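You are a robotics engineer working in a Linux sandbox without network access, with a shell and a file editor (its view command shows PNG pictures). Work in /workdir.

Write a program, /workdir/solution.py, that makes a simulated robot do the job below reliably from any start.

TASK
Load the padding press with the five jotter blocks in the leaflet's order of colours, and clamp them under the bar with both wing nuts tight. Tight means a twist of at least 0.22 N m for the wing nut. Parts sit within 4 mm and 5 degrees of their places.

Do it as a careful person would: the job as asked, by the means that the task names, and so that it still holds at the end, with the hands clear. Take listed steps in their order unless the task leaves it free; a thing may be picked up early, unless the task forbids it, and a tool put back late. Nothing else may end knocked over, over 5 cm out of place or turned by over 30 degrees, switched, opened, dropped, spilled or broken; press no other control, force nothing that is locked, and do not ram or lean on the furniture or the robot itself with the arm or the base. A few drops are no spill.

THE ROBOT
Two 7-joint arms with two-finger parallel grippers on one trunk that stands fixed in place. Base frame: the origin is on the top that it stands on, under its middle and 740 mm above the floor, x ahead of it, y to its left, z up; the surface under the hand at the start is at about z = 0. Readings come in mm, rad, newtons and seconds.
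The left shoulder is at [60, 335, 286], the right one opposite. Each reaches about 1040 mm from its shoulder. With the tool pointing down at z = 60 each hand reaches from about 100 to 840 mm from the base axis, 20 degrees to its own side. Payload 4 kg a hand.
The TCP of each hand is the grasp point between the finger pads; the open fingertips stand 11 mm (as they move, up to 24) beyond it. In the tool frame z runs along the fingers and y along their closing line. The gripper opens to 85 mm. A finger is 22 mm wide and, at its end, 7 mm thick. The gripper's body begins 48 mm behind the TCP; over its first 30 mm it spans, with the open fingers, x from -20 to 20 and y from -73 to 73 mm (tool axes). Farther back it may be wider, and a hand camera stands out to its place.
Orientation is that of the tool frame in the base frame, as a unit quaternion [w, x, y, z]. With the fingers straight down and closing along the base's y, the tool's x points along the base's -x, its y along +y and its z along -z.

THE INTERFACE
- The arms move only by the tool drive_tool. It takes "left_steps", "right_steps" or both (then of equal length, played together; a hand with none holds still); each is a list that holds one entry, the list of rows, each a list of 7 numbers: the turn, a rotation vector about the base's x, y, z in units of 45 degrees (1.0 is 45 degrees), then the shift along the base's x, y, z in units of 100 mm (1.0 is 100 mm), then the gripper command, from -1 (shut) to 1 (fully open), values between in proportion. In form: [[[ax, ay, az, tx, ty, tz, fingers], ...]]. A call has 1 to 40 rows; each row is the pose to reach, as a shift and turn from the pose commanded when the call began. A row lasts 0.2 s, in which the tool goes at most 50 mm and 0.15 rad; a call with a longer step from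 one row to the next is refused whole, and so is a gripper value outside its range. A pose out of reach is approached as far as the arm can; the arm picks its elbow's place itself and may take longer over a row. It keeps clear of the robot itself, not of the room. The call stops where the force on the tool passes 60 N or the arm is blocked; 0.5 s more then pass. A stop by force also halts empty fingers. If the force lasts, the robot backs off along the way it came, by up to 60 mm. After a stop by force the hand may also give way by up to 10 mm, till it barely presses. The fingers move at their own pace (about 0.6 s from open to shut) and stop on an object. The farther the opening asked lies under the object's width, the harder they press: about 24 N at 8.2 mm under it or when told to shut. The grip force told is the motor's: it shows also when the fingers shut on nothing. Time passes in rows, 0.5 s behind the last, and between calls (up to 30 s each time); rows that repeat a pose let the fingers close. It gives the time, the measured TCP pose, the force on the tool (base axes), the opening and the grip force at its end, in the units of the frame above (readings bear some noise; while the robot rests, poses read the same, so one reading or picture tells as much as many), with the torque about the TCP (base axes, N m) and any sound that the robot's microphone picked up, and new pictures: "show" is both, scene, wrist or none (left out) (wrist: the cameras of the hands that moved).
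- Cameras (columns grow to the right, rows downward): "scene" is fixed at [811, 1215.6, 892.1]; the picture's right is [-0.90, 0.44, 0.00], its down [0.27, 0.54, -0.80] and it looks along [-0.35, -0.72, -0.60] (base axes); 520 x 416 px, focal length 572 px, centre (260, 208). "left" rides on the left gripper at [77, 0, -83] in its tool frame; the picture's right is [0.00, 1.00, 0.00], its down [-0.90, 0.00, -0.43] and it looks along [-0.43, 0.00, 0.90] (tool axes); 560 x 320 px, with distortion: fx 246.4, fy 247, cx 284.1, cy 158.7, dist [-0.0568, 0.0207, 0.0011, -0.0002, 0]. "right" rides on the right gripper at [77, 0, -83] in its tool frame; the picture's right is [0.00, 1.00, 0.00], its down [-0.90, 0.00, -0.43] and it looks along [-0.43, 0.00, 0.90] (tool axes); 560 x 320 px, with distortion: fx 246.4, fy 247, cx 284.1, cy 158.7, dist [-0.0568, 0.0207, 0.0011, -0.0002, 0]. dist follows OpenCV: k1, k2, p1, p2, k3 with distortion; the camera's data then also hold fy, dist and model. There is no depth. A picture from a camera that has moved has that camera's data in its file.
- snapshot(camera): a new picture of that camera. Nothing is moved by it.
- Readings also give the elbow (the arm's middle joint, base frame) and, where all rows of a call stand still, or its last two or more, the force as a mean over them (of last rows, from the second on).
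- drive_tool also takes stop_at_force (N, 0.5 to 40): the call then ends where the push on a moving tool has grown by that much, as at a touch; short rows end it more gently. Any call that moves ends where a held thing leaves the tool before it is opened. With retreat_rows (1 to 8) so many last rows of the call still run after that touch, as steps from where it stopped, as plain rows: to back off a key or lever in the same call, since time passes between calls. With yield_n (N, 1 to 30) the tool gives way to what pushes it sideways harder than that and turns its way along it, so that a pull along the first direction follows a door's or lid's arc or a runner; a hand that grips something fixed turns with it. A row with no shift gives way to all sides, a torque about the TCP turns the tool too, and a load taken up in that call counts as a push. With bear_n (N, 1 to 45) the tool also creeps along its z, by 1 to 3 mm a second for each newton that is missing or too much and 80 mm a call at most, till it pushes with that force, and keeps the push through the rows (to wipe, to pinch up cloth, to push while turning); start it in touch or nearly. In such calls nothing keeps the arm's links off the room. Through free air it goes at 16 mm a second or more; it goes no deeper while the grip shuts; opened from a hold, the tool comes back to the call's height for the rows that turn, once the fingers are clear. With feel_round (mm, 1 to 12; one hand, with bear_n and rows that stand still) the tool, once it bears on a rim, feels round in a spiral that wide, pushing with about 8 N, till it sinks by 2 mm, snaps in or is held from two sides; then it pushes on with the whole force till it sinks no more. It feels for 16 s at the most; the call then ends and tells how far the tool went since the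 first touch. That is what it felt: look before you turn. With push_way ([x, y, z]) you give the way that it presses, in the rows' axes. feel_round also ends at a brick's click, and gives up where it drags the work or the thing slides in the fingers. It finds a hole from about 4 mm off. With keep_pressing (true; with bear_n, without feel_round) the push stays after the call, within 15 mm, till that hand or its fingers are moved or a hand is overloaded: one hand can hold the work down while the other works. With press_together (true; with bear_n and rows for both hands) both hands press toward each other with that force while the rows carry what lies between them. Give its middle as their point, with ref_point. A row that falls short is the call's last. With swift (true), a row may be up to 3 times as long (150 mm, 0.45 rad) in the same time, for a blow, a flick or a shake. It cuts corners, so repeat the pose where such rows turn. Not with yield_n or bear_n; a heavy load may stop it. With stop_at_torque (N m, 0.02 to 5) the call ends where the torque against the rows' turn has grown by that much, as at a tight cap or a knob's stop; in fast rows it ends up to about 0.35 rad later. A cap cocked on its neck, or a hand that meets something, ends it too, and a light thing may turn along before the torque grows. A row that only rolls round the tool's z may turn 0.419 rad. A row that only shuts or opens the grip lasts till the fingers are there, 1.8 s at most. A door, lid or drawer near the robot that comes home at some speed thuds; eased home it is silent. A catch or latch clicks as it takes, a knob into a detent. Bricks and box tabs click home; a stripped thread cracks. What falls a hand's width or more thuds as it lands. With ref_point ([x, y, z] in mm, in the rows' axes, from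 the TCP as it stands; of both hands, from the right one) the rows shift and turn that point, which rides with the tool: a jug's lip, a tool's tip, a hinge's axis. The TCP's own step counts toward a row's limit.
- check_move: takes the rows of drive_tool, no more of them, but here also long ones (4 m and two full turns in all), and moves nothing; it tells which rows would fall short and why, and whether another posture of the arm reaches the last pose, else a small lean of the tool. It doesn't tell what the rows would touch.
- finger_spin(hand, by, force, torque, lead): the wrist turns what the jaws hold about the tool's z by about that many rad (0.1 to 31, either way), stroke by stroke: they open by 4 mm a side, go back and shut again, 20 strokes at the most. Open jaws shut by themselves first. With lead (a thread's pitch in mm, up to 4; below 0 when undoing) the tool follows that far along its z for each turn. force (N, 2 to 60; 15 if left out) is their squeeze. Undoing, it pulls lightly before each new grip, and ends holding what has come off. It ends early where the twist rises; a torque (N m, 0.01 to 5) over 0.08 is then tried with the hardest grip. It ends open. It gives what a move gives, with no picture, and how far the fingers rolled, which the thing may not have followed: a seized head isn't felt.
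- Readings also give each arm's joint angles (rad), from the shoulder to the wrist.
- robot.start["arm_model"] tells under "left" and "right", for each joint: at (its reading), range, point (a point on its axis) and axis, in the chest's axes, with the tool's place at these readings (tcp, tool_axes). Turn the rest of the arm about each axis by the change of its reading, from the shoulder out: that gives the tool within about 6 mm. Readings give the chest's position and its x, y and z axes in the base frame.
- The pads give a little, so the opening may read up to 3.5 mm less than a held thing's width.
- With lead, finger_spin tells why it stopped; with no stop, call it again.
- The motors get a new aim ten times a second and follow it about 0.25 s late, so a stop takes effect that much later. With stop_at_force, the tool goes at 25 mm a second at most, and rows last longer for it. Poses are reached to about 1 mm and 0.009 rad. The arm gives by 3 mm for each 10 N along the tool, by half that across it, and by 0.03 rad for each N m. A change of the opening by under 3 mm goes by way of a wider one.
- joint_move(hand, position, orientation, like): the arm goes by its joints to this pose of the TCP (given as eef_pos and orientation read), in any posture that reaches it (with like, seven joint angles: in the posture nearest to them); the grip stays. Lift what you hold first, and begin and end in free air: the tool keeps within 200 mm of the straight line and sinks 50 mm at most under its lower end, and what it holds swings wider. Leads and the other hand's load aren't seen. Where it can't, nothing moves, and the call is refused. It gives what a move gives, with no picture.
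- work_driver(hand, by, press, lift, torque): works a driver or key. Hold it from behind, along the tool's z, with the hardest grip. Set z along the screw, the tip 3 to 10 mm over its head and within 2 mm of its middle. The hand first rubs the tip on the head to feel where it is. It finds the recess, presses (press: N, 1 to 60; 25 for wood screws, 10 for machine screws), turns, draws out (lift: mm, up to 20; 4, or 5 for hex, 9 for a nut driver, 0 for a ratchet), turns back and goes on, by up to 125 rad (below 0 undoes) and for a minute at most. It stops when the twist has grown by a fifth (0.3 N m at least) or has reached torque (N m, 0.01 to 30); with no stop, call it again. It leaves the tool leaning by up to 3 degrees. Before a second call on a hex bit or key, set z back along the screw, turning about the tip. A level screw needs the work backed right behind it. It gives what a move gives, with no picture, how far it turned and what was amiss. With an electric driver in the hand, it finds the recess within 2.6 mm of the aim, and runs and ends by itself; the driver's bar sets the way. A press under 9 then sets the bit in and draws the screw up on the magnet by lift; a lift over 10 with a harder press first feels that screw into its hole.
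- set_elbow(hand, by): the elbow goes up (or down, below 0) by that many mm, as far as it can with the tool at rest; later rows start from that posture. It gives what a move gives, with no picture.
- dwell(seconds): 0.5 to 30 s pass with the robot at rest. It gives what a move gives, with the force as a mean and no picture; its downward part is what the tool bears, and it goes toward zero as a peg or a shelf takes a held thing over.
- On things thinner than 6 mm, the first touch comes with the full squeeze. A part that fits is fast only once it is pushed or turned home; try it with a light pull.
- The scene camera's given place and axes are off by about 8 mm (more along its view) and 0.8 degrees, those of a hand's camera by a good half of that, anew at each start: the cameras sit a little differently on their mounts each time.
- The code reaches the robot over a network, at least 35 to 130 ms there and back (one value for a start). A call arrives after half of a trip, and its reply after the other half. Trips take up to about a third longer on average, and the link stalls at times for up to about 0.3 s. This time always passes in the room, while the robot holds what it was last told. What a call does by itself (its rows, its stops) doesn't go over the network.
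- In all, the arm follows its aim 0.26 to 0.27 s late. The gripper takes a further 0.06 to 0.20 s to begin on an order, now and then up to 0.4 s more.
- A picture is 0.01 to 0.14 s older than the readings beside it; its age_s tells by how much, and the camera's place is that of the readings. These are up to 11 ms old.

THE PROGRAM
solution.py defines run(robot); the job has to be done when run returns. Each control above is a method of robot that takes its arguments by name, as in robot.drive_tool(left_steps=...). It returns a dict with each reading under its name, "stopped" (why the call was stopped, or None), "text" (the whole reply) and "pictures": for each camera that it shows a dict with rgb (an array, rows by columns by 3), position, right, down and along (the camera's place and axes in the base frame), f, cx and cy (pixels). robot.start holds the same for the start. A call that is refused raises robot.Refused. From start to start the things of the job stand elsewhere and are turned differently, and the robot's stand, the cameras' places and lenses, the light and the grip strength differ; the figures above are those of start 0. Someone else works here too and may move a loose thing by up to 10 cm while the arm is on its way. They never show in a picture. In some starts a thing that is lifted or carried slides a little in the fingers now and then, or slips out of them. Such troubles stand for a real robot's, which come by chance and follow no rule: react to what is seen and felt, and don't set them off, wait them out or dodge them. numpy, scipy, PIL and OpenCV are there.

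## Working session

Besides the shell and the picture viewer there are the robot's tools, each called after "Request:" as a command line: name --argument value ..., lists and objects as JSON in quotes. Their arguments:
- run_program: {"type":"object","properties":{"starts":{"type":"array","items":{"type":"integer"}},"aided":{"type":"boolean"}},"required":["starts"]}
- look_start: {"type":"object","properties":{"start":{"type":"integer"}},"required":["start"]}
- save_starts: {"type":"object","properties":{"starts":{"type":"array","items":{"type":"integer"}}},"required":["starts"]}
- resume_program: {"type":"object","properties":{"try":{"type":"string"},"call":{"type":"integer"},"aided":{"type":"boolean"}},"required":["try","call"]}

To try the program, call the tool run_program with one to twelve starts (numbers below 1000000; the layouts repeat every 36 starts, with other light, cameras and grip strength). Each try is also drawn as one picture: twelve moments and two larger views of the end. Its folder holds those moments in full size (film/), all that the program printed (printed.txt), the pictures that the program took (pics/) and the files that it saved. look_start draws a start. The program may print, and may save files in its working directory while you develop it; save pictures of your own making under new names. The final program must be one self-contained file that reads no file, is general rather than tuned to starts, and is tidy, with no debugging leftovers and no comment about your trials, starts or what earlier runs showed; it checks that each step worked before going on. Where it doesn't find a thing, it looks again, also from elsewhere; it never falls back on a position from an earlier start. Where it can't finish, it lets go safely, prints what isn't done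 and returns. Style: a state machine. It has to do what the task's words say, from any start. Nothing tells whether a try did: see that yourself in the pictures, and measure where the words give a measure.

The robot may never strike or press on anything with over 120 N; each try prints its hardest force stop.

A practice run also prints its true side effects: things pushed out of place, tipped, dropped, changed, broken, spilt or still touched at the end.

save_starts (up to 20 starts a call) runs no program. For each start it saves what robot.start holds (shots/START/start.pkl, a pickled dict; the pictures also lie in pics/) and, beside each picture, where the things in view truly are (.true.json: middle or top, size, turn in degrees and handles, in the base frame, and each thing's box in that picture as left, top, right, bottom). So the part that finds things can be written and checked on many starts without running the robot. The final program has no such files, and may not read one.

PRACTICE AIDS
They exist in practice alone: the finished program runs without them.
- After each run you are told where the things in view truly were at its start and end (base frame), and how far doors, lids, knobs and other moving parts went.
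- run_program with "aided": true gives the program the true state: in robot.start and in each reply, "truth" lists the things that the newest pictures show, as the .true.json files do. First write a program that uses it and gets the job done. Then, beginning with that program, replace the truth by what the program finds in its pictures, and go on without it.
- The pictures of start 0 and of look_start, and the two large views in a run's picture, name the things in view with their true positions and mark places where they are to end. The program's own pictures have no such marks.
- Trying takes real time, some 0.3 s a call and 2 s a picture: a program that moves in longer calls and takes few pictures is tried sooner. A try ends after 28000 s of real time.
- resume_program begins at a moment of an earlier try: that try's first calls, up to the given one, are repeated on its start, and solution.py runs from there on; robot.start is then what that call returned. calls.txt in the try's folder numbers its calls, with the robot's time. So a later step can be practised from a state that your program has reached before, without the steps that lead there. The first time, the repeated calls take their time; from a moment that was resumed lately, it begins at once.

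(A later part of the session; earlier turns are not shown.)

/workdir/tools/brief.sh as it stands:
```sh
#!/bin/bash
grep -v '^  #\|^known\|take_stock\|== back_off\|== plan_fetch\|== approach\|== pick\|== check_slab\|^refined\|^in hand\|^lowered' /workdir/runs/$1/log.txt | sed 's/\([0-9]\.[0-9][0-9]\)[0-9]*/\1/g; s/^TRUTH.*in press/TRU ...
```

Request:
run_program --starts '[58,59,62,63,64,65,66,67,68,69,70,91]'

```text
start 58: the program ran to its end; ended at 1203 s after 651 calls; force stops 0; side effects: none; picture: runs/036_start58/film.png
truly, at the start (base frame, mm): jotter block middle [591.0, 410.0, 8.0], turned 93.0 degrees; jotter block middle [489.0, 320.0, 8.0], turned -49.0 degrees; jotter block middle [224.0, 435.0, 8.0], turned 0.0 degrees; jotter block middle [392.0, 466.0, 8.0], turned 87.0 degrees; jotter block middle [482.0, 601.0, 8.0], turned -148.0 degrees; pressing bar middle [156.0, -57.0, 9.0], turned -134.0 degrees; wing nut middle [153.0, 214.0, 11.0], turned 121.0 degrees; wing nut middle [-11.0, 155.0, 11.0], turned -25.0 degrees; leaflet middle [496.0, -22.0, 133.0], turned -127.0 degrees
truly, at the end (base frame, mm): jotter block middle [300.0, 265.0, 25.0], turned 45.0 degrees; jotter block middle [301.0, 266.0, 41.0], turned -135.0 degrees; jotter block middle [301.0, 266.0, 57.0], turned -135.0 degrees; jotter block middle [299.0, 266.0, 73.0], turned 45.0 degrees; jotter block middle [300.0, 266.0, 89.0], turned -135.0 degrees; pressing bar middle [300.0, 267.0, 106.0], turned -135.0 degrees; wing nut middle [244.0, 209.0, 127.0], turned -9.0 degrees; wing nut middle [357.0, 322.0, 126.0], turned -76.0 degrees; leaflet middle [496.0, -22.0, 133.0], turned -127.0 degrees
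The leaflet's order: blue, green, yellow, orange, pink
Setback: the yellow block does not lie as it did a moment ago.
Setback: the pink block is not where it was seen.
Setback: the pink block slipped out of the fingers.
Done: the blocks are clamped under the bar, and both nuts resist 0.42 N m.
cpu 118 calls 651

start 59: the program ran to its end; ended at 1033 s after 636 calls; force stops 0; side effects: none; picture: runs/036_start59/film.png
truly, at the start (base frame, mm): jotter block middle [384.0, 299.0, 8.0], turned -94.0 degrees; jotter block middle [95.0, 123.0, 8.0], turned -163.0 degrees; jotter block middle [368.0, 663.0, 8.0], turned 125.0 degrees; jotter block middle [338.0, 482.0, 8.0], turned 139.0 degrees; pressing bar middle [385.0, 67.0, 9.0], turned -106.0 degrees; wing nut middle [300.0, -163.0, 11.0], turned 14.0 degrees; wing nut middle [241.0, 89.0, 11.0], turned 65.0 degrees; leaflet middle [625.0, 254.0, 133.0], turned -106.0 degrees
truly, at the end (base frame, mm): jotter block middle [275.0, 249.0, 25.0], turned -90.0 degrees; jotter block middle [275.0, 249.0, 41.0], turned 89.0 degrees; jotter block middle [275.0, 249.0, 57.0], turned 90.0 degrees; jotter block middle [274.0, 250.0, 73.0], turned 90.0 degrees; jotter block middle [274.0, 250.0, 89.0], turned -90.0 degrees; pressing bar middle [274.0, 250.0, 106.0], turned -90.0 degrees; wing nut middle [275.0, 330.0, 126.0], turned 11.0 degrees; wing nut middle [275.0, 170.0, 126.0], turned -105.0 degrees; leaflet middle [625.0, 254.0, 133.0], turned -106.0 degrees
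The leaflet's order: blue, green, yellow, orange, pink
Setback: the blue block does not lie as it did a moment ago.
Done: the blocks are clamped under the bar, and both nuts resist 0.42 N m.
cpu 83 calls 636

start 62: the program ran to its end; ended at 1031 s after 540 calls; force stops 0; side effects: none; picture: runs/036_start62/film.png
truly, at the start (base frame, mm): jotter block middle [326.0, 298.0, 8.0], turned -136.0 degrees; jotter block middle [202.0, -129.0, 8.0], turned 51.0 degrees; jotter block middle [91.0, 190.0, 8.0], turned -131.0 degrees; jotter block middle [353.0, 422.0, 8.0], turned 177.0 degrees; jotter block middle [211.0, 463.0, 8.0], turned -165.0 degrees; pressing bar middle [359.0, -117.0, 9.0], turned -55.0 degrees; wing nut middle [409.0, 70.0, 11.0], turned -171.0 degrees; leaflet middle [581.0, 120.0, 133.0], turned -99.0 degrees
truly, at the end (base frame, mm): jotter block middle [226.0, 100.0, 26.0], turned 90.0 degrees; jotter block middle [225.0, 100.0, 41.0], turned 90.0 degrees; jotter block middle [226.0, 100.0, 57.0], turned 90.0 degrees; jotter block middle [225.0, 101.0, 73.0], turned 90.0 degrees; jotter block middle [225.0, 100.0, 89.0], turned 90.0 degrees; pressing bar middle [224.0, 101.0, 106.0], turned -89.0 degrees; wing nut middle [225.0, 20.0, 126.0], turned 23.0 degrees; wing nut middle [225.0, 180.0, 126.0], turned 49.0 degrees; leaflet middle [581.0, 120.0, 133.0], turned -99.0 degrees
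The leaflet's order: blue, green, yellow, orange, pink
Setback: the orange block slipped out of the fingers.
Done: the blocks are clamped under the bar, and both nuts resist 0.42 N m.
cpu 88 calls 540

start 63: the program ran to its end; ended at 1276 s after 721 calls; force stops 0; side effects: none; picture: runs/036_start63/film.png
truly, at the start (base frame, mm): jotter block middle [586.0, 295.0, 8.0], turned 110.0 degrees; jotter block middle [157.0, 56.0, 8.0], turned 155.0 degrees; jotter block middle [432.0, 381.0, 8.0], turned 153.0 degrees; jotter block middle [660.0, 486.0, 8.0], turned -94.0 degrees; jotter block middle [507.0, 598.0, 8.0], turned -119.0 degrees; pressing bar middle [271.0, -8.0, 9.0], turned 54.0 degrees; wing nut middle [75.0, -54.0, 11.0], turned 144.0 degrees; wing nut middle [105.0, 223.0, 11.0], turned 109.0 degrees; leaflet middle [515.0, -62.0, 133.0], turned -129.0 degrees
truly, at the end (base frame, mm): jotter block middle [301.0, 194.0, 25.0], turned 45.0 degrees; jotter block middle [301.0, 195.0, 41.0], turned 45.0 degrees; jotter block middle [300.0, 194.0, 57.0], turned 45.0 degrees; jotter block middle [300.0, 195.0, 73.0], turned -135.0 degrees; jotter block middle [299.0, 195.0, 89.0], turned -135.0 degrees; pressing bar middle [300.0, 196.0, 106.0], turned 45.0 degrees; wing nut middle [244.0, 138.0, 126.0], turned -151.0 degrees; wing nut middle [357.0, 251.0, 126.0], turned -24.0 degrees; leaflet middle [515.0, -62.0, 133.0], turned -129.0 degrees
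The leaflet's order: blue, green, yellow, orange, pink
Setback: the green block does not lie as it did a moment ago.
Setback: the wing nut is not where it was seen.
Setback: the wing nut slipped out of the fingers.
Done: the blocks are clamped under the bar, and both nuts resist 0.42 N m.
cpu 169 calls 721

start 64: the program ran to its end; ended at 1245 s after 678 calls; force stops 0; side effects: none; picture: runs/036_start64/film.png
truly, at the start (base frame, mm): jotter block middle [430.0, 161.0, 8.0], turned -37.0 degrees; jotter block middle [191.0, -146.0, 8.0], turned -56.0 degrees; jotter block middle [349.0, 362.0, 8.0], turned -133.0 degrees; jotter block middle [308.0, 582.0, 8.0], turned -49.0 degrees; jotter block middle [177.0, 378.0, 8.0], turned -93.0 degrees; pressing bar middle [187.0, 75.0, 9.0], turned 96.0 degrees; wing nut middle [324.0, -325.0, 11.0], turned -145.0 degrees; wing nut middle [432.0, -53.0, 11.0], turned 86.0 degrees; leaflet middle [611.0, 232.0, 133.0], turned -89.0 degrees
truly, at the end (base frame, mm): jotter block middle [275.0, 149.0, 25.0], turned 90.0 degrees; jotter block middle [275.0, 150.0, 41.0], turned 90.0 degrees; jotter block middle [274.0, 150.0, 57.0], turned 89.0 degrees; jotter block middle [274.0, 150.0, 73.0], turned -90.0 degrees; jotter block middle [274.0, 150.0, 89.0], turned -91.0 degrees; pressing bar middle [274.0, 149.0, 106.0], turned -90.0 degrees; wing nut middle [275.0, 230.0, 126.0], turned -43.0 degrees; wing nut middle [275.0, 70.0, 127.0], turned -119.0 degrees; leaflet middle [611.0, 232.0, 133.0], turned -89.0 degrees
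The leaflet's order: blue, green, yellow, orange, pink
Setback: the yellow block is not where it was seen.
Setback: the yellow block does not lie as it did a moment ago.
Setback: the yellow block is not where it was seen.
Setback: the orange block is not where it was seen.
Done: the blocks are clamped under the bar, and both nuts resist 0.42 N m.
cpu 124 calls 678

start 65: the program ran to its end; ended at 1183 s after 688 calls; force stops 0; side effects: none; picture: runs/036_start65/film.png
truly, at the start (base frame, mm): jotter block middle [360.0, -62.0, 8.0], turned -8.0 degrees; jotter block middle [131.0, -450.0, 8.0], turned -4.0 degrees; jotter block middle [186.0, -9.0, 8.0], turned 65.0 degrees; jotter block middle [406.0, 59.0, 8.0], turned 33.0 degrees; jotter block middle [197.0, 118.0, 8.0], turned 16.0 degrees; pressing bar middle [387.0, -461.0, 9.0], turned -120.0 degrees; wing nut middle [372.0, -223.0, 11.0], turned 159.0 degrees; wing nut middle [186.0, -520.0, 11.0], turned -101.0 degrees; leaflet middle [604.0, -160.0, 133.0], turned -83.0 degrees
truly, at the end (base frame, mm): jotter block middle [276.0, -250.0, 25.0], turned -90.0 degrees; jotter block middle [275.0, -250.0, 41.0], turned 90.0 degrees; jotter block middle [276.0, -251.0, 57.0], turned 90.0 degrees; jotter block middle [276.0, -251.0, 73.0], turned 90.0 degrees; jotter block middle [276.0, -251.0, 89.0], turned 90.0 degrees; pressing bar middle [275.0, -251.0, 106.0], turned -89.0 degrees; wing nut middle [275.0, -170.0, 127.0], turned -25.0 degrees; wing nut middle [275.0, -330.0, 126.0], turned -162.0 degrees; leaflet middle [604.0, -160.0, 133.0], turned -83.0 degrees
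The leaflet's order: blue, green, yellow, orange, pink
Setback: the green block slipped out of the fingers.
Done: the blocks are clamped under the bar, and both nuts resist 0.42 N m.
cpu 90 calls 688

start 66: the program ran to its end; ended at 1127 s after 664 calls; force stops 0; side effects: none; picture: runs/036_start66/film.png
truly, at the start (base frame, mm): jotter block middle [290.0, 11.0, 8.0], turned 105.0 degrees; jotter block middle [421.0, -119.0, 8.0], turned 78.0 degrees; jotter block middle [100.0, -129.0, 8.0], turned -46.0 degrees; jotter block middle [144.0, 241.0, 8.0], turned 134.0 degrees; jotter block middle [161.0, 82.0, 8.0], turned 108.0 degrees; pressing bar middle [654.0, -392.0, 9.0], turned 145.0 degrees; wing nut middle [475.0, -579.0, 11.0], turned -19.0 degrees; wing nut middle [435.0, -292.0, 11.0], turned -12.0 degrees; leaflet middle [544.0, 34.0, 133.0], turned -39.0 degrees
truly, at the end (base frame, mm): jotter block middle [301.0, -194.0, 25.0], turned 135.0 degrees; jotter block middle [301.0, -195.0, 41.0], turned 135.0 degrees; jotter block middle [301.0, -194.0, 57.0], turned -45.0 degrees; jotter block middle [300.0, -195.0, 73.0], turned 136.0 degrees; jotter block middle [301.0, -194.0, 89.0], turned 135.0 degrees; pressing bar middle [301.0, -195.0, 106.0], turned 136.0 degrees; wing nut middle [357.0, -251.0, 126.0], turned -90.0 degrees; wing nut middle [244.0, -138.0, 126.0], turned 124.0 degrees; leaflet middle [544.0, 34.0, 133.0], turned -39.0 degrees; paint brush middle [286.0, 428.0, 8.0], turned -33.0 degrees
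The leaflet's order: blue, green, yellow, orange, pink
Done: the blocks are clamped under the bar, and both nuts resist 0.42 N m.
cpu 96 calls 664

start 67: the program ran to its end; ended at 1097 s after 590 calls; force stops 0; side effects: none; picture: runs/036_start67/film.png
truly, at the start (base frame, mm): jotter block middle [340.0, -49.0, 8.0], turned 136.0 degrees; jotter block middle [41.0, -460.0, 8.0], turned -50.0 degrees; jotter block middle [146.0, -43.0, 8.0], turned -92.0 degrees; jotter block middle [328.0, 150.0, 8.0], turned -105.0 degrees; jotter block middle [126.0, 137.0, 8.0], turned -107.0 degrees; pressing bar middle [377.0, -533.0, 9.0], turned 88.0 degrees; wing nut middle [235.0, -675.0, 11.0], turned 141.0 degrees; wing nut middle [429.0, -352.0, 11.0], turned -120.0 degrees; leaflet middle [593.0, -263.0, 133.0], turned -91.0 degrees
truly, at the end (base frame, mm): jotter block middle [275.0, -250.0, 26.0], turned 90.0 degrees; jotter block middle [276.0, -249.0, 41.0], turned -90.0 degrees; jotter block middle [275.0, -251.0, 57.0], turned -90.0 degrees; jotter block middle [276.0, -251.0, 73.0], turned -90.0 degrees; jotter block middle [276.0, -250.0, 89.0], turned -90.0 degrees; pressing bar middle [275.0, -250.0, 106.0], turned 91.0 degrees; wing nut middle [275.0, -330.0, 126.0], turned -126.0 degrees; wing nut middle [275.0, -170.0, 127.0], turned -39.0 degrees; leaflet middle [593.0, -263.0, 133.0], turned -91.0 degrees
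The leaflet's order: blue, green, yellow, orange, pink
Setback: the yellow block does not lie as it did a moment ago.
Done: the blocks are clamped under the bar, and both nuts resist 0.42 N m.
cpu 95 calls 590

start 68: the program ran to its end; ended at 1175 s after 674 calls; force stops 0; side effects: none; picture: runs/036_start68/film.png
truly, at the start (base frame, mm): jotter block middle [371.0, 72.0, 8.0], turned -45.0 degrees; jotter block middle [201.0, -263.0, 8.0], turned 52.0 degrees; jotter block middle [202.0, 137.0, 8.0], turned 45.0 degrees; jotter block middle [396.0, 352.0, 8.0], turned -112.0 degrees; jotter block middle [71.0, 182.0, 8.0], turned -76.0 degrees; pressing bar middle [129.0, -66.0, 9.0], turned 81.0 degrees; wing nut middle [189.0, -426.0, 11.0], turned 148.0 degrees; wing nut middle [279.0, -397.0, 11.0], turned 18.0 degrees; leaflet middle [572.0, -66.0, 133.0], turned -97.0 degrees; glue bottle middle [655.0, -570.0, 88.0], turned -90.0 degrees; paint brush middle [655.0, 400.0, 8.0], turned -78.0 degrees
truly, at the end (base frame, mm): jotter block middle [226.0, -50.0, 25.0], turned -90.0 degrees; jotter block middle [225.0, -51.0, 41.0], turned 91.0 degrees; jotter block middle [225.0, -50.0, 57.0], turned 89.0 degrees; jotter block middle [225.0, -50.0, 73.0], turned -90.0 degrees; jotter block middle [226.0, -51.0, 89.0], turned -90.0 degrees; pressing bar middle [225.0, -50.0, 106.0], turned 91.0 degrees; wing nut middle [225.0, 30.0, 126.0], turned 21.0 degrees; wing nut middle [225.0, -130.0, 126.0], turned -8.0 degrees; leaflet middle [572.0, -66.0, 133.0], turned -97.0 degrees
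The leaflet's order: blue, green, yellow, orange, pink
Setback: the orange block does not lie as it did a moment ago.
Done: the blocks are clamped under the bar, and both nuts resist 0.42 N m.
cpu 113 calls 674

start 69: the program ran to its end; ended at 1513 s after 782 calls; force stops 0; side effects: none; picture: runs/036_start69/film.png
truly, at the start (base frame, mm): jotter block middle [287.0, 416.0, 8.0], turned -14.0 degrees; jotter block middle [309.0, -85.0, 8.0], turned -96.0 degrees; jotter block middle [169.0, 348.0, 8.0], turned -77.0 degrees; jotter block middle [353.0, 541.0, 8.0], turned 137.0 degrees; jotter block middle [188.0, 594.0, 8.0], turned -20.0 degrees; pressing bar middle [352.0, -270.0, 9.0], turned 99.0 degrees; wing nut middle [176.0, -183.0, 11.0], turned 5.0 degrees; wing nut middle [175.0, 5.0, 11.0], turned -103.0 degrees; leaflet middle [597.0, 242.0, 133.0], turned -90.0 degrees; paint brush middle [705.0, 600.0, 8.0], turned -78.0 degrees
truly, at the end (base frame, mm): jotter block middle [276.0, 150.0, 25.0], turned -90.0 degrees; jotter block middle [276.0, 150.0, 41.0], turned -90.0 degrees; jotter block middle [275.0, 149.0, 57.0], turned -90.0 degrees; jotter block middle [275.0, 151.0, 73.0], turned 90.0 degrees; jotter block middle [275.0, 150.0, 89.0], turned -90.0 degrees; pressing bar middle [274.0, 150.0, 106.0], turned 90.0 degrees; wing nut middle [275.0, 230.0, 126.0], turned 165.0 degrees; wing nut middle [275.0, 70.0, 126.0], turned -149.0 degrees; leaflet middle [597.0, 242.0, 133.0], turned -90.0 degrees
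The leaflet's order: blue, green, yellow, orange, pink
Setback: the blue block slipped out of the fingers.
Setback: the blue block slipped out of the fingers.
Setback: the blue block slipped out of the fingers.
Setback: the pink block slipped out of the fingers.
Setback: the wing nut slipped out of the fingers.
Setback: the wing nut slipped out of the fingers.
Done: the blocks are clamped under the bar, and both nuts resist 0.42 N m.
cpu 164 calls 782

start 70: the program ran to its end; ended at 1084 s after 592 calls; force stops 0; side effects: none; picture: runs/036_start70/film.png
truly, at the start (base frame, mm): jotter block middle [341.0, 595.0, 8.0], turned -80.0 degrees; jotter block middle [174.0, 12.0, 8.0], turned -85.0 degrees; jotter block middle [303.0, 457.0, 8.0], turned 106.0 degrees; jotter block middle [146.0, 596.0, 8.0], turned -154.0 degrees; pressing bar middle [320.0, -31.0, 9.0], turned -126.0 degrees; wing nut middle [79.0, -70.0, 11.0], turned -147.0 degrees; wing nut middle [202.0, -165.0, 11.0], turned 75.0 degrees; leaflet middle [608.0, 220.0, 133.0], turned -85.0 degrees; paint brush middle [705.0, 700.0, 8.0], turned -78.0 degrees
truly, at the end (base frame, mm): jotter block middle [275.0, 250.0, 25.0], turned 90.0 degrees; jotter block middle [275.0, 250.0, 41.0], turned -89.0 degrees; jotter block middle [275.0, 250.0, 57.0], turned 90.0 degrees; jotter block middle [274.0, 250.0, 73.0], turned 90.0 degrees; jotter block middle [274.0, 250.0, 89.0], turned 89.0 degrees; pressing bar middle [274.0, 251.0, 106.0], turned -90.0 degrees; wing nut middle [275.0, 330.0, 126.0], turned -7.0 degrees; wing nut middle [275.0, 170.0, 126.0], turned 31.0 degrees; leaflet middle [608.0, 220.0, 133.0], turned -85.0 degrees
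The leaflet's order: blue, green, yellow, orange, pink
Done: the blocks are clamped under the bar, and both nuts resist 0.42 N m.
cpu 88 calls 592

start 91: the program ran to its end; ended at 1267 s after 682 calls; force stops 0; side effects: none; picture: runs/036_start91/film.png
truly, at the start (base frame, mm): jotter block middle [20.0, 189.0, 8.0], turned 5.0 degrees; jotter block middle [203.0, -139.0, 8.0], turned 2.0 degrees; jotter block middle [454.0, 378.0, 8.0], turned -80.0 degrees; jotter block middle [207.0, 324.0, 8.0], turned -172.0 degrees; jotter block middle [212.0, 426.0, 8.0], turned -8.0 degrees; pressing bar middle [306.0, -313.0, 9.0], turned -46.0 degrees; wing nut middle [101.0, -245.0, 11.0], turned 53.0 degrees; wing nut middle [311.0, -153.0, 11.0], turned -158.0 degrees; leaflet middle [545.0, 24.0, 133.0], turned -103.0 degrees; paint brush middle [655.0, 550.0, 8.0], turned -78.0 degrees
truly, at the end (base frame, mm): jotter block middle [225.0, 100.0, 25.0], turned -90.0 degrees; jotter block middle [225.0, 100.0, 41.0], turned -90.0 degrees; jotter block middle [224.0, 100.0, 57.0], turned -90.0 degrees; jotter block middle [225.0, 100.0, 73.0], turned 91.0 degrees; jotter block middle [224.0, 100.0, 89.0], turned -90.0 degrees; pressing bar middle [224.0, 99.0, 106.0], turned -89.0 degrees; wing nut middle [225.0, 20.0, 126.0], turned 153.0 degrees; wing nut middle [225.0, 180.0, 126.0], turned -153.0 degrees; leaflet middle [545.0, 24.0, 133.0], turned -103.0 degrees
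The leaflet's order: blue, green, yellow, orange, pink
Setback: the pink block slipped out of the fingers.
Setback: the wing nut slipped out of the fingers.
Setback: the wing nut slipped out of the fingers.
Done: the blocks are clamped under the bar, and both nuts resist 0.42 N m.
cpu 115 calls 682
```

```bash
cd /workdir; python3 - <<'E'
import glob,re,numpy as np
R=[]
for f in sorted(glob.glob('runs/036_start*/log.txt')):
    j=None
    for l in open(f):
        if l.startswith('jogged'): j=[float(x) for x in re.findall(r'-?\d+\.\d*',l)]
        if l.startswith('RESULT') and j:
            v=[float(x) for x in re.findall(r'-?\d+\.\d+',l)]
            R.append((*v[:3],v[6],*j[:2],*j[6:9])); j=None
R=np.array(R,float); np.set_printoptions(precision=2,suppress=True)
for n,c in zip('x y z dist jx jy Fx Fy Fz'.split(),R.T): print(n,np.percentile(c,[0,16,50,84,100]))
E
tools/brief.sh 036_start64 110 | grep -v 'STROKE\|on stud\|jogged' | sed -n 8,60p
```

```text
x [-1.2  -0.3   0.2   0.76  1.1 ]
y [-0.8  0.   0.6  0.9  1.3]
z [17.8  18.4  49.85 81.7  82.4 ]
dist [0.2 0.5 0.9 1.2 1.6]
jx [-0.9  -0.4  -0.05  0.51  1.  ]
jy [-0.7   0.14  0.5   0.9   1.1 ]
Fx [-2.12 -0.67 -0.07  0.4   1.39]
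Fy [-2.81 -1.4  -0.29  0.3   1.1 ]
Fz [-1.2  -0.1   0.4   1.41  5.7 ]
== survey  call 26  t 60 
plan blue block left 0.26 -8 0 0 0 0 1.1 69
hover [-0.3 0.1 0.0 | 0.0 0.0 -0.1]
== seat_slab  call 45  t 111 blue block
RESULT blue block [0.3 0.8 18.0 | -0.0 -0.1 0.2] 0.9 1.00 1.00
plan green block left 0.26 -8 0 0 0 0 0.8 69
hover [0.0 0.9 0.0 | 0.0 0.0 0.1]
== seat_slab  call 69  t 155 green block
RESULT green block [-0.1 0.7 34.1 | -0.1 0.1 0.1] 0.7 1.00 1.00
plan yellow block left 0 0 0 0 0 1 0.6 69
SETBACK the yellow block is not where it was seen
== search  call 87  t 190 yellow block
located [306.9 581.7 1.2 | 4.4 -0.8 130.9] 1.00 80 [1.1] [2.02 2.02 2.03 2.02]
located [307.4 581.8 -0.5 | 0.2 0.2 130.6] 1.00 168 [1.08 1.21] [4.01 4.01 4.01 4.01]
found [307.4 581.8 0.0 | 0.0 0.0 130.6] False
== check_stack  call 92  t 208 yellow block
RESULT green block [0.1 1.0 33.9 | -0.3 -0.6 0.1] 1.0 0.99 1.00
plan yellow block left 0 0 0 0 0 0 0.6 69
hover [-0.4 -0.6 0.0 | 0.0 0.0 -0.1]
SETBACK the yellow block does not lie as it did a moment ago
== search  call 103  t 231 yellow block
located [307.8 582.1 0.6 | 0.9 -0.5 130.6] 1.00 80 [1.16] [2.09 1.5  2.09 2.09]
located [307.7 582.2 0.2 | 0.0 -0.2 130.5] 1.00 168 [1.16 1.2 ] [4.05 4.05 4.05 4.05]
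found [307.7 582.2 0.0 | 0.0 0.0 130.5] False
== check_stack  call 108  t 257 yellow block
RESULT green block [-0.2 1.0 34.2 | -0.3 -0.6 0.2] 1.0 0.97 0.93
plan yellow block left 0.26 -8 0 0 0 0 1.2 69
SETBACK the yellow block is not where it was seen
== search  call 117  t 281 yellow block
located [348.9 362.1 -0.5 | 0.1 -0.9 47.7] 1.00 88 [1.06] [2.   2.   2.01 2.01]
located [348.6 362.2 -0.1 | 0.4 0.1 47.4] 1.00 176 [1.06 1.67] [4.58 4.58 4.58 4.58]
found [348.7 362.2 0.0 | 0.0 0.0 47.4] False
== check_stack  call 123  t 297 yellow block
RESULT green block [-0.1 1.1 34.1 | -0.4 -0.6 0.2] 1.1 1.00 1.00
plan yellow block left 0 0 0 0 0 1 0.9 69
hover [-0.3 0.1 0.0 | 0.0 0.0 -0.0]
== seat_slab  call 135  t 321 yellow block
RESULT yellow block [0.8 0.5 49.5 | -0.1 -0.4 -0.1] 1.1 0.95 0.99
plan orange block left 0 0 0 0 0 0 0.5 69
SETBACK the orange block is not where it was seen
== search  call 155  t 357 orange block
located [307.2 581.2 1.9 | -0.5 7.0 130.2] 1.00 80 [0.84] [1.76 1.77 1.75 1.76]
located [308.0 582.0 0.1 | 0.4 0.1 130.6] 1.00 168 [0.8  1.31] [3.95 3.95 3.95 3.95]
found [308.0 582.0 0.0 | 0.0 0.0 130.6] False
== check_stack  call 160  t 373 orange block
RESULT yellow block [0.4 0.5 49.7 | -0.3 0.1 0.0] 0.7 0.93 0.95
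plan orange block left 0 0 0 0 0 1 0.6 69
hover [1.8 0.5 0.0 | 0.0 0.0 -0.0]
== seat_slab  call 173  t 401 orange block
RESULT orange block [0.7 1.0 65.2 | -0.7 0.1 -179.9] 1.5 1.00 1.00
plan pink block left -0.75 0.0 0 0 0 1 3.5 69
hover [-0.4 -0.0 0.0 | 0.0 0.0 -0.1]
== put_down  call 200  t 448 pink block
```

View /workdir/runs/036_start69/film.png

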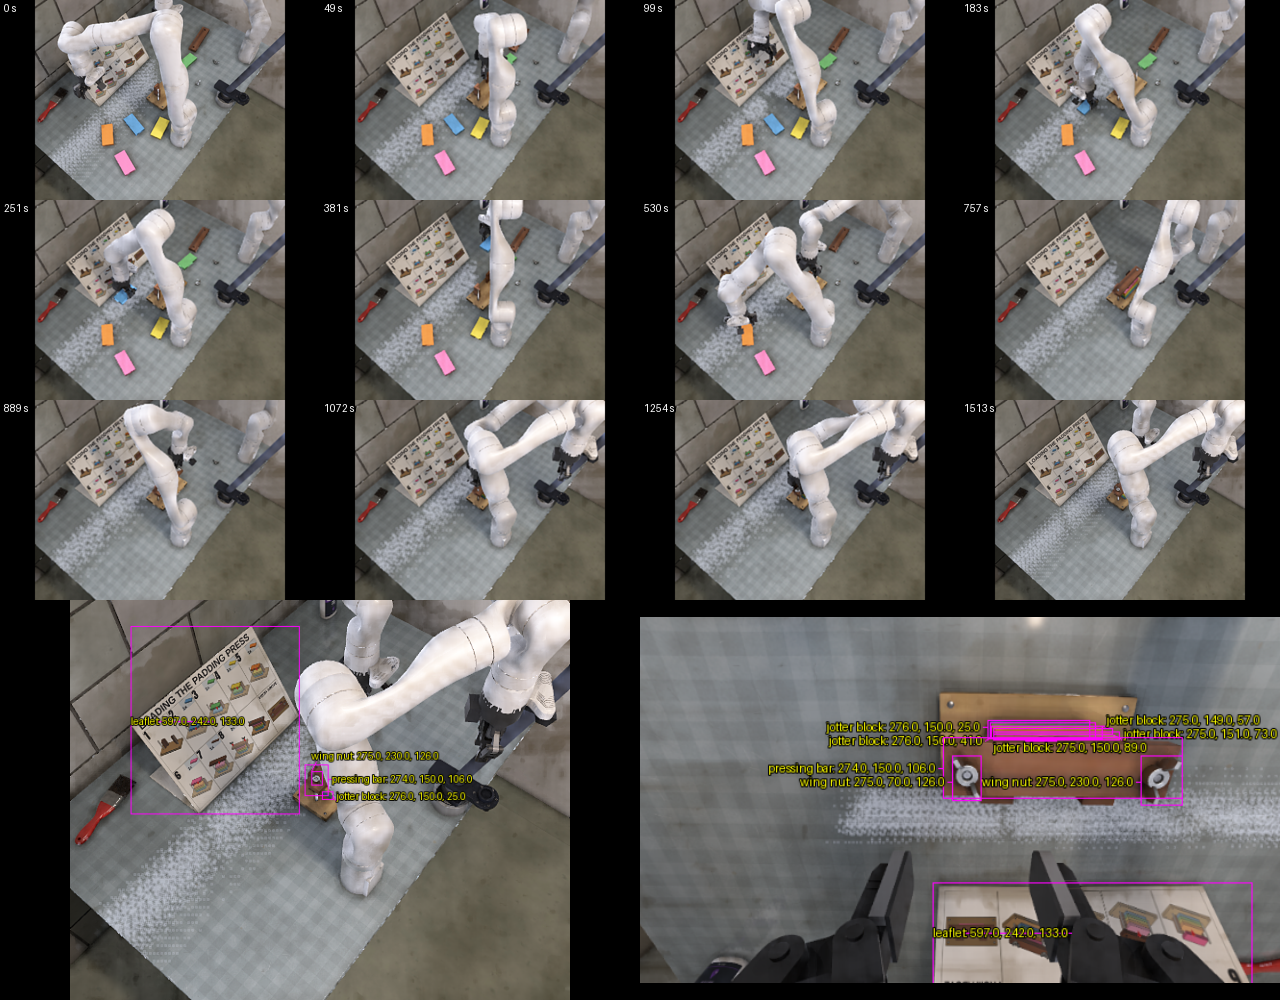

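```bash
cd /workdir; cat src/30_view.py; cat src/40_find.py
```

```text
# ---------------------------------------------------------------- pictures

# Hue range in degrees and least saturation, once the bench is balanced to grey.
COLOURS = {"blue": (190, 222, 0.27), "green": (88, 150, 0.2), "yellow": (44.5, 80, 0.2),
           "orange": (23, 44.5, 0.27), "pink": (280, 350, 0.16),
           "tan": (24.5, 44.5, 0.27), "brown": (5, 24, 0.27)}
# The hues of the leaflet's drawings, against its paper.
PRINTED_HUES = {"blue": 207, "green": 112, "yellow": 50, "orange": 23, "pink": 338}


class Camera:
    """A lens at a pose."""

    def __init__(self, lens, T):
        self.size = np.array(lens["rgb"].shape[1::-1])
        self.focal = np.array([lens["f"], lens.get("fy", lens["f"])], float)
        self.centre = np.array([lens["cx"], lens["cy"]], float)
        self.dist = np.array(lens.get("dist", np.zeros(5)), float)
        self.pose = T
        self.hidden = np.zeros(lens["rgb"].shape[:2], np.uint8)

    @property
    def eye(self):
        return self.pose[:3, 3]

    def project(self, points, camera=None):
        """Pixels of points; those outside the lens's field land far off the picture."""
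        camera = self.pose if camera is None else camera
        local = (np.asarray(points, float) - camera[:3, 3]) @ camera[:3, :3]
        depth = np.maximum(local[..., 2], 1e-3)
        x, y = np.clip(local[..., 0] / depth, -9, 9), np.clip(local[..., 1] / depth, -9, 9)
        r2 = np.minimum(x * x + y * y, 3.0)
        k1, k2, p1, p2, k3 = self.dist
        radial = 1 + r2 * (k1 + r2 * (k2 + r2 * k3))
        bent = np.stack([x * radial + 2 * p1 * x * y + p2 * (r2 + 2 * x * x),
                         y * radial + 2 * p2 * x * y + p1 * (r2 + 2 * y * y)], -1)
        return bent * self.focal + self.centre

    def rays(self, uv):
        K = np.array([[self.focal[0], 0, self.centre[0]], [0, self.focal[1], self.centre[1]], [0, 0, 1]])
        xy = cv2.undistortPoints(np.asarray(uv, float).reshape(-1, 1, 2), K, self.dist)[:, 0]
        return np.c_[xy, np.ones(len(xy))] @ self.pose[:3, :3].T

    def on_level(self, uv, z):
        """Where the pixels' rays meet a level plane."""
        rays = self.rays(uv)
        return self.eye + rays * ((z - self.eye[2]) / np.minimum(rays[:, 2], -1e-3))[:, None]

    def hide(self, spheres):
        """Mark the pixels that some spheres cover."""
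        ways = spheres[:, :3] - self.eye
        ahead = ways @ self.pose[:3, 2] > 1.2 * spheres[:, 3]
        ways, radii = ways[ahead], spheres[ahead, 3]
        a = unit(np.cross(ways, self.pose[:3, 0]))
        b = unit(np.cross(ways, a))
        ring = np.exp(1j * np.linspace(0, 2 * np.pi, 10, endpoint=False))[:, None]
        spokes = ring.real * a[:, None] + ring.imag * b[:, None]
        rims = (ways + self.eye)[:, None] + 1.1 * radii[:, None, None] * spokes
        for outline in self.project(rims):
            cv2.fillConvexPoly(self.hidden, outline.round().astype(np.int32), 1)

    def without(self, solids):
        """This camera with the pixels that some solids cover left out."""
        other = copy.copy(self)
        other.hidden = self.hidden.copy()
        for T, box in solids:
            points = apply(T, np.vstack([box.corners(), box.edges(12.0)[:, 0]]))
            points = points[unit(points - self.eye) @ self.pose[:3, 2] > 0.4]
            if len(points) > 2:
                cv2.fillConvexPoly(other.hidden, cv2.convexHull(self.project(points).round().astype(np.int32)), 1)
        return other

    def shows(self, uv, border=1):
        """Which pixels are in the picture and not covered by the robot."""
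        inside = ((uv > border) & (uv < self.size - 1 - border)).all(-1)
        at = np.where(inside[..., None], uv + 0.5, 0).astype(int)
        return inside & (self.hidden[at[..., 1], at[..., 0]] == 0)

    def sees(self, points, solids=(), border=1):
        """Which points are in the picture with nothing in front of them."""
        seen = self.shows(self.project(points), border)
        for T, box in solids:
            eye = apply(inverse(T), self.eye)
            seen &= box.entry(eye, apply(inverse(T), points) - eye) > 0.99
        return seen


def told_pose(picture):
    axes = np.array([picture["right"], picture["down"], picture["along"]], float).T
    return pose(picture["position"], Rotation.from_matrix(axes).as_rotvec())


def read(image, uv):
    """Interpolated values of an image at pixels."""
    at = np.asarray(uv, np.float32).reshape(-1, 2)
    rows = np.resize(at, (len(at) // 1000 + 1, 1000, 2))
    values = cv2.remap(image, rows, None, cv2.INTER_LINEAR, borderMode=cv2.BORDER_REPLICATE)
    return values.reshape((-1,) + image.shape[2:])[:len(at)].reshape(uv.shape[:-1] + image.shape[2:])


class View(Camera):
    """A picture, with the bench balanced to a middle grey; error is how far off its rays may point."""

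    def __init__(self, picture, T, error):
        super().__init__(picture, T)
        self.error = error
        rgb = np.asarray(picture["rgb"], np.float32)
        self.rgb = rgb * self.gains(rgb[::5, ::5].reshape(-1, 3))
        self.hsv = cv2.cvtColor(cv2.GaussianBlur(self.rgb, (0, 0), 0.7), cv2.COLOR_RGB2HSV)
        red, green, blue = cv2.split(self.rgb)
        self.tones = np.dstack([(red + green + blue) / 3, red - green, (red + green) / 2 - blue])
        self.patches = {}

    @staticmethod
    def gains(colours):
        low, high = colours.min(1), colours.max(1)
        greys = colours[(low > 50) & (high < 245) & (high - low < 0.22 * high)]
        if len(greys) < 50:
            return np.ones(3, np.float32)
        warmth = greys[:, 0] / greys[:, 1]
        bench = np.median(greys[np.abs(warmth - np.percentile(warmth, 30)) < 0.025], 0)
        return (128 / bench).astype(np.float32)

    def light(self):
        return cv2.GaussianBlur(np.log(self.tones[..., 0] + 20), (0, 0), 0.8)

    def grain(self):
        """The direction across edges, as cosine and sine of its double angle, faded where they are faint."""
        gy, gx = np.gradient(self.light)
        return np.dstack([gx * gx - gy * gy, 2 * gx * gy]) / (gx * gx + gy * gy + 0.03 ** 2)[..., None]

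    def mask(self, colour):
        low, high, saturation = COLOURS[colour]
        hue, sat, value = cv2.split(self.hsv)
        return (hue > low) & (hue < high) & (sat > saturation) & (value > 35)

    def patch(self, colour):
        """A colour's mask with soft edges."""
        if colour not in self.patches:
            self.patches[colour] = cv2.GaussianBlur(self.mask(colour).astype(np.float32), (0, 0), 0.8)
        return self.patches[colour]

    def blobs(self, colour, z, least_pixels=25):
        """Patches of a colour as rectangles on a level: pose, length, width, and whether cut off."""
        mask = cv2.morphologyEx((self.mask(colour) > self.hidden).astype(np.uint8), cv2.MORPH_OPEN, np.ones((3, 3)))
        for outline in cv2.findContours(mask, cv2.RETR_EXTERNAL, cv2.CHAIN_APPROX_NONE)[0]:
            if cv2.contourArea(outline) < least_pixels:
                continue
            uv = outline[:, 0].astype(float)
            (x, y), (a, b), angle = cv2.minAreaRect(self.on_level(uv, z)[:, :2].astype(np.float32))
            whole = self.shows(uv + 2 * unit(uv - uv.mean(0))).mean() > 0.97
            yield flat(x, y, 0, np.radians(angle + 90 * (b > a))), max(a, b), min(a, b), not whole


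# ---------------------------------------------------------------- finding the press and the leaflet

def match(views, layers, poses):
    """How well each level pose explains the views.

    A layer is a set of points of the thing, the shade that is read at them, and a weight.
    """
    turns = spins(UP, poses[:, 2])
    score = np.zeros(len(poses))
    for points, shade, weight in layers:
        world = points @ turns.transpose(0, 2, 1) + np.c_[poses[:, :2], np.zeros(len(poses))][:, None]
        total, count = 0.0, 0.1 * len(points)
        for view in views:
            uv = view.project(world)
            seen = view.shows(uv)
            total = total + (read(view.patch(shade), uv) * seen).sum(1)
            count = count + seen.sum(1)
        score += weight * total / count
    return score


def best_match(views, layers, poses, steps):
    """The best of some level poses, improved in ever smaller steps, and its score."""
    for scale in (1, 0.5, 0.25):
        best = poses[match(views, layers, poses).argmax()]
        poses = best + grid(*[(-1, -0.5, 0, 0.5, 1)] * 3) * steps * scale
    score = match(views, layers, poses)
    x, y, yaw = poses[score.argmax()]
    return flat(x, y, 0, yaw), score.max()


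def sketch_press(views):
    """The rough pose of the press, by its colours; or None."""
    top = np.r_[grid(range(-100, 101, 25), (-48, -25), [PLATE_TOP]), grid((-100, 0, 100), (0, 25, 48), [PLATE_TOP])]
    around = np.r_[grid(range(-100, 101, 50), (-80, 80), [10]), grid((-135, 135), (-40, 0, 40), [10])]
    guides = np.r_[grid((-50, 50), [36], (50, 70, 90)), grid((-62, 62), (12, 30), (50, 70, 90))]
    layers = [(top, "tan", 1), (around, "tan", -1), (guides, "brown", 0.6)]
    seeds = [T[:2, 3] for view in views for T, length, width, _ in view.blobs("tan", PLATE_TOP, 60)
             if 120 < length < 330 and 40 < width < 230 and norm(T[:2, 3]) < 900]
    if not seeds:
        return None
    spots = np.unique(np.round((np.array(seeds)[:, None] + grid(*[(-30, 0, 30)] * 2)) / 30).reshape(-1, 2), axis=0)
    poses = np.array([(x, y, yaw) for x, y in spots * 30 for yaw in np.radians(range(0, 360, 15))])
    T, score = best_match(views, layers, poses, (24, 24, 0.2))
    return T if score > 0.9 else None


def fit_press(views, T):
    """Fit the press, and the camera's mount along with it."""
    return fit(views, PRESS, T, (20, 20, 0, 0, 0, 0.15), mount_spread=(4, 4, 7, 0.01, 0.01, 0.01))


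def find_press(views):
    """The pose of the press, or None where no view bears it out."""
    rough, found = sketch_press(views), []
    for view in views if rough is not None else ():
        if view.sees(apply(rough, PLATE.edges(25.0)[:, 0])).mean() > 0.3:
            T, _, share, count = fit_press([copy.copy(view)], rough)
            if share > 0.65 and count > 130:
                found.append((count / view.error, T))
    return max(found, key=first)[1] if found else None


def on_sheet(points):
    """Points of the sheet in the leaflet's frame."""
    return apply(SHEET_POSE, np.c_[points, np.zeros(len(points))])


def find_leaflet(view, press):
    """The pose of the leaflet, by its rows of drawings on blank paper, and how well it matches."""
    light = cv2.GaussianBlur(np.log(view.rgb.min(2) + 5), (0, 0), 1.2)
    view.patches["paper"] = np.clip(3 * (light - cv2.GaussianBlur(light, (0, 0), 14)), -1, 0.5)
    ink = (PANELS[:, None] + [(0, 0), (-16, -3), (14, -5), (-6, 12)]).reshape(-1, 2)
    blank = (PANELS[:, None] + [(-20, -38), (20, -38), (-20, 44), (20, 42), (40, 20)]).reshape(-1, 2)
    title, margins = grid(range(-180, 181, 40), [282]), grid((-206, 206), range(20, 290, 40))
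    layers = [(on_sheet(points), "paper", weight)
              for points, weight in ((blank, 1), (ink, -1), (title, -0.2), (margins, 0.2))]
    poses = grid(range(-240, 241, 14), range(20, 350, 14), np.radians(range(-24, 25, 4)))
    poses = np.c_[apply(press, poses * (1, 1, 0))[:, :2], poses[:, 2] + yaw_of(press)]
    return best_match([view], layers, poses, (12, 12, 0.06))


def read_steps(view, leaflet):
    """The block colours that a view shows, by step; empty unless they fit the leaflet's layout."""
    steps = {}
    for step, icon in enumerate(STEP_ICONS):
        uv = view.project(apply(leaflet, on_sheet(icon + grid(range(-18, 19, 2), range(-14, 15, 2)))))
        if view.shows(uv).mean() < 0.8:
            continue
        colours = read(view.rgb, uv)[view.shows(uv)] + 1
        colours /= np.median(colours[colours.sum(1) >= np.percentile(colours.sum(1), 60)], 0)
        chroma = np.ptp(colours, axis=1)
        vivid = colours[chroma >= np.percentile(chroma, 95)].mean(0)
        hue = cv2.cvtColor(vivid[None, None], cv2.COLOR_RGB2HSV)[0, 0, 0]
        off, steps[step] = min((abs(wrap(hue - printed, 360)), name) for name, printed in PRINTED_HUES.items())
        if off > 22 or np.ptp(vivid) < 0.13:
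            return {}
    return steps if len(set(steps.values())) == len(steps) >= 3 else {}
```

```bash
cd /workdir; sed -n 1,110p src/46_stray.py; grep -n 'known\|picture' runs/036_start64/log.txt | sed -n 1,60p | cut -c1-170
```

```text
# ---------------------------------------------------------------- finding a part that may lie anyhow

LOOKS_LIKE = {"orange": ("tan", "brown"), "brown": ("tan", "brown", "orange"), "yellow": ("tan",)}


def depths(solids, eye, ways):
    """How far along each way the bench and each solid is met."""
    return np.array([box.entry(apply(inverse(T), eye), ways @ T[:3, :3]) for T, box in [(np.eye(4), LEVEL)] + solids])


def far_apart(views):
    """Whether some views are far enough apart to tell how far off a thing is."""
    return any(norm(a.eye - b.eye) > 90 for a, b in itertools.combinations(views, 2))


def jostled(poses, box, shift, rng):
    """Poses of a box that are moved and turned at random, by about as much as a shift."""
    size = shift * rng.uniform(0.2, 1.3, (len(poses), 1))
    turns = Rotation.from_rotvec(size * rng.normal(0, 1.3 / box.half[0], (len(poses), 3))).as_matrix()
    change = np.tile(np.eye(4), (len(poses), 1, 1))
    change[:, :3, :3] = turns
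    change[:, :3, 3] = size * rng.normal(0, 1, (len(poses), 3)) + box.middle - turns @ box.middle
    return poses @ change


def climb(score, poses, box, shifts, rng, kept):
    """Breed ever better poses from the best few, with ever smaller shifts; gives the last ones, the best first."""
    for shift in shifts:
        best = poses[np.argsort(-score(poses))[:kept]]
        poses = np.vstack([best, jostled(np.repeat(best, 12, 0), box, shift, rng)])
    return poses[np.argsort(-score(poses))]


class Patch:
    """Where a view shows a slab's colour, and how much of it the known solids leave unexplained."""

    def __init__(self, view, box, solids):
        self.view, self.box = view, box
        shape = view.hidden[::2, ::2].shape
        uv = 2 * np.argwhere(np.ones(shape))[:, ::-1] + 0.5
        met = depths(solids, view.eye, unit(view.rays(uv)))
        alike = np.array([False] + [other.colour in LOOKS_LIKE.get(box.colour, ()) for _, other in solids])
        depth, known = (cv2.resize(values.reshape(shape).astype(np.float32), view.hidden.shape[::-1])
                        for values in (np.minimum(met.min(0), 2000), alike[met.argmin(0)]))
        self.depth, known = ndimage.minimum_filter(depth, 3), ndimage.maximum_filter(known, 5) > 0
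        shown = (view.hidden == 0) & (self.depth < 700)
        self.strange = ndimage.binary_opening(view.mask(box.colour) & shown & ~known, np.ones((5, 5)))
        evidence = np.where(view.mask(box.colour), np.where(known, 0.3, 1.0), -1.2) * shown
        self.evidence = cv2.GaussianBlur(evidence.astype(np.float32), (0, 0), 1.5)
        self.points = box.middle + box.half * grid(np.linspace(-0.92, 0.92, 7), (-0.85, -0.3, 0.3, 0.85), (-0.6, 0.8))

    def guesses(self, count, rng):
        """Poses that lie behind unexplained pixels."""
        uv = np.argwhere(self.strange)[:, ::-1]
        if len(uv) < 150:
            return np.zeros((0, 4, 4))
        spots = self.view.on_level(rng.choice(uv, count), rng.uniform(-30, 125, count).clip(8))
        poses = nudged(np.eye(4), np.c_[spots - self.box.middle, rng.uniform(0, np.pi, count)])
        poses[::5] = poses[::5] @ pose(turn=(np.pi / 2, 0, 0))
        return jostled(poses, self.box, 12, rng)

    def match(self, poses):
        """How much of the colour the slab would cover, less what it would cover of other colours."""
        points = self.points @ poses[:, :3, :3].transpose(0, 2, 1) + poses[:, None, :3, 3]
        uv, ways = self.view.project(points), points - self.view.eye
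        shown = self.view.shows(uv) & (norm(ways) < read(self.depth, uv) + 6)
        way = ways.mean(1)
        area = np.abs(np.einsum("nij,ni->nj", poses[:, :3, :3], unit(way))) @ (self.box.half[2] / self.box.half)
        return (read(self.evidence, uv) * shown).mean(1) * area * np.minimum(280 / norm(way), 1.5) ** 2


def locate_slab(views, box, solids, rng):
    """A slab's pose in any attitude and whether the views leave no doubt of it; or None and False."""
    patches = [Patch(view, box, solids) for view in views]
    top = np.array([edge[:2] for edge in box.edges(11.0) if edge[0, 2] == box.high[2]])
    hull = np.vstack([box.corners(), box.edges(25.0)[:, 0]])

    def colour(poses):
        points = hull @ poses[:, :3, :3].transpose(0, 2, 1) + poses[:, None, :3, 3]
        lowest = points[..., 2].min(1)
        return sum(patch.match(poses) for patch in patches) - np.maximum(np.abs(lowest - 60) - 63, 0) / 20

    def colour_and_edges(poses):
        return colour(poses) + sum(outline_match(view, top, poses) for view in views)

    found = []
    for _ in range(4):
        poses = np.vstack([patch.guesses(700, rng) for patch in patches])
        if not len(poses):
            return None, False
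        poses = climb(colour, poses, box, (16, 13, 10, 8, 6, 4), rng, 40)
        T = climb(colour_and_edges, face_up(poses, box), box, (4, 4, 3, 2, 1.5, 1), rng, 30)[0]
        T, _, share, count = fit(views, [box], T, (6, 6, 6, 0.1, 0.1, 0.1), solids, FINE)
        found.append((colour_and_edges(T[None])[0], T, share, count))
    _, T, share, count = max(found, key=first)
    showing = [patch.view for patch in patches if patch.match(T[None])[0] > 0.12]
    note('located', rel(np.eye(4), T), '%.2f' % share, count, np.array([patch.match(T[None])[0] for patch in patches]), np.array([f[0] for f in found]))  # dbg
    return T if showing else None, far_apart(showing) and share > 0.7 and count > 60


def face_up(poses, box):
    """A slab's poses, with whichever face is uppermost taken as its top."""
    return np.where(poses[:, 2, 2, None, None] < 0, poses @ pose(2 * box.middle, (np.pi, 0, 0)), poses)


def nut_edges():
    """All edges of a nut: points, directions, and the ways that they face, shorter where that matters less."""
    shares = [(0.17, 0.5, 0.83), (0.25, 0.75), (0.5,), (0.17, 0.5, 0.83), (0.25, 0.75)]
3:  #1 picture 0
4:  #2 picture 1
5:  #3 picture 2
10:  #6 picture 3
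12:  #8 picture 4
17:  #10 picture 5
19:  #12 picture 6
21:  #14 picture 7
23:  #16 picture 8
25:known bl(429 160 142|3) gr(191 -144 124|13) ye(348 361 47|3) ba(187 75 95|3)
26:known bl(429 161 143|3) gr(191 -144 124|14) ye(348 361 47|3) ba(187 75 95|3) wi(431 -52 85|3)
27:known bl(429 161 143|3) gr(191 -144 124|16) ye(348 361 47|4) pi(178 376 87|6) ba(187 74 95|3) wi(431 -52 85|3)
28:known bl(429 160 142|3) gr(191 -144 124|17) ye(348 361 47|4) pi(178 376 87|5) ba(187 74 95|3) wi(431 -52 85|3)
34:  #20 picture 9
36:  #22 picture 10
38:  #24 picture 11
40:  #26 picture 12
42:known bl(429 160 142|4) gr(191 -144 124|4) ye(348 361 47|3) pi(178 376 87|5) ba(186 75 95|3) wi(431 -52 85|3)
43:known bl(430 161 143|3) gr(191 -144 124|4) ye(348 361 47|3) pi(178 376 87|6) ba(187 75 95|3) wi(431 -52 85|3)
44:known bl(430 161 143|3) gr(191 -144 124|5) ye(347 361 47|3) or(307 580 130|6) pi(178 376 87|7) ba(187 75 95|3) wi(431 -52 85|3)
45:known bl(430 161 143|4) gr(191 -144 124|5) ye(347 361 47|4) or(307 580 130|7) pi(177 376 87|6) ba(187 75 95|3) wi(431 -52 85|3)
48:  #27 picture 13
50:  #29 picture 14
51:known bl(430 161 143|5) gr(191 -144 124|6) ye(307 581 130|2) pi(177 378 87|3) ba(187 75 95|4) wi(431 -52 85|3)
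54:  #32 picture 15
55:known bl(430 161 143|5) gr(191 -145 124|2) ye(307 581 130|2) pi(177 378 87|3) ba(187 75 95|4) wi(431 -53 86|2) wi(323 -323 35|2)
58:  #35 picture 16
59:known bl(430 161 143|6) gr(191 -145 124|3) ye(307 581 130|3) or(307 581 130|7) pi(177 378 87|4) ba(187 75 95|5) wi(431 -53 86|2) wi(323 -323 35|2)
67:  #39 picture 17
68:known bl(430 160 142|0) gr(191 -145 124|3) ye(307 581 130|3) or(307 581 130|7) pi(177 378 87|4) ba(187 75 95|5) wi(431 -53 86|2) wi(323 -323 35|2)
72:  #41 picture 18
82:  #49 picture 19
85:  #51 picture 20
97:  #59 picture 21
106:  #63 picture 22
107:known gr(191 -145 124|0) ye(307 581 130|3) or(307 581 130|8) pi(177 378 87|4) ba(187 75 95|6) wi(431 -53 86|2) wi(323 -323 35|2)
111:  #65 picture 23
120:  #72 picture 24
123:  #74 picture 25
135:  #82 picture 26
144:  #86 picture 27
145:known or(307 581 130|5) pi(177 378 87|3) ba(187 75 95|6) wi(431 -53 86|2) wi(323 -323 35|2)
151:  #88 picture 28
153:  #90 picture 29
154:known pi(177 378 87|4) ba(187 75 95|8) wi(431 -53 86|2) wi(323 -323 35|2)
157:  #92 picture 30
158:known pi(177 378 87|4) ba(187 75 95|8) wi(431 -53 86|2) wi(323 -323 35|2)
165:  #95 picture 31
175:  #100 picture 32
176:known ye(308 581 130|0) pi(177 378 87|5) ba(187 75 95|9) wi(431 -53 86|2) wi(323 -323 35|2)
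180:  #102 picture 33
187:  #104 picture 34
189:  #106 picture 35
190:known pi(177 378 87|6) ba(187 75 95|11) wi(431 -53 86|2) wi(323 -323 35|2)
193:  #108 picture 36
194:known pi(177 378 87|7) ba(187 75 95|13) wi(431 -53 86|2) wi(323 -323 35|2)
201:  #111 picture 37
211:  #116 picture 38
212:known or(308 582 130|2) pi(178 386 87|6) ba(187 75 95|14) wi(431 -53 86|2) wi(323 -323 35|2)
218:  #118 picture 39
```

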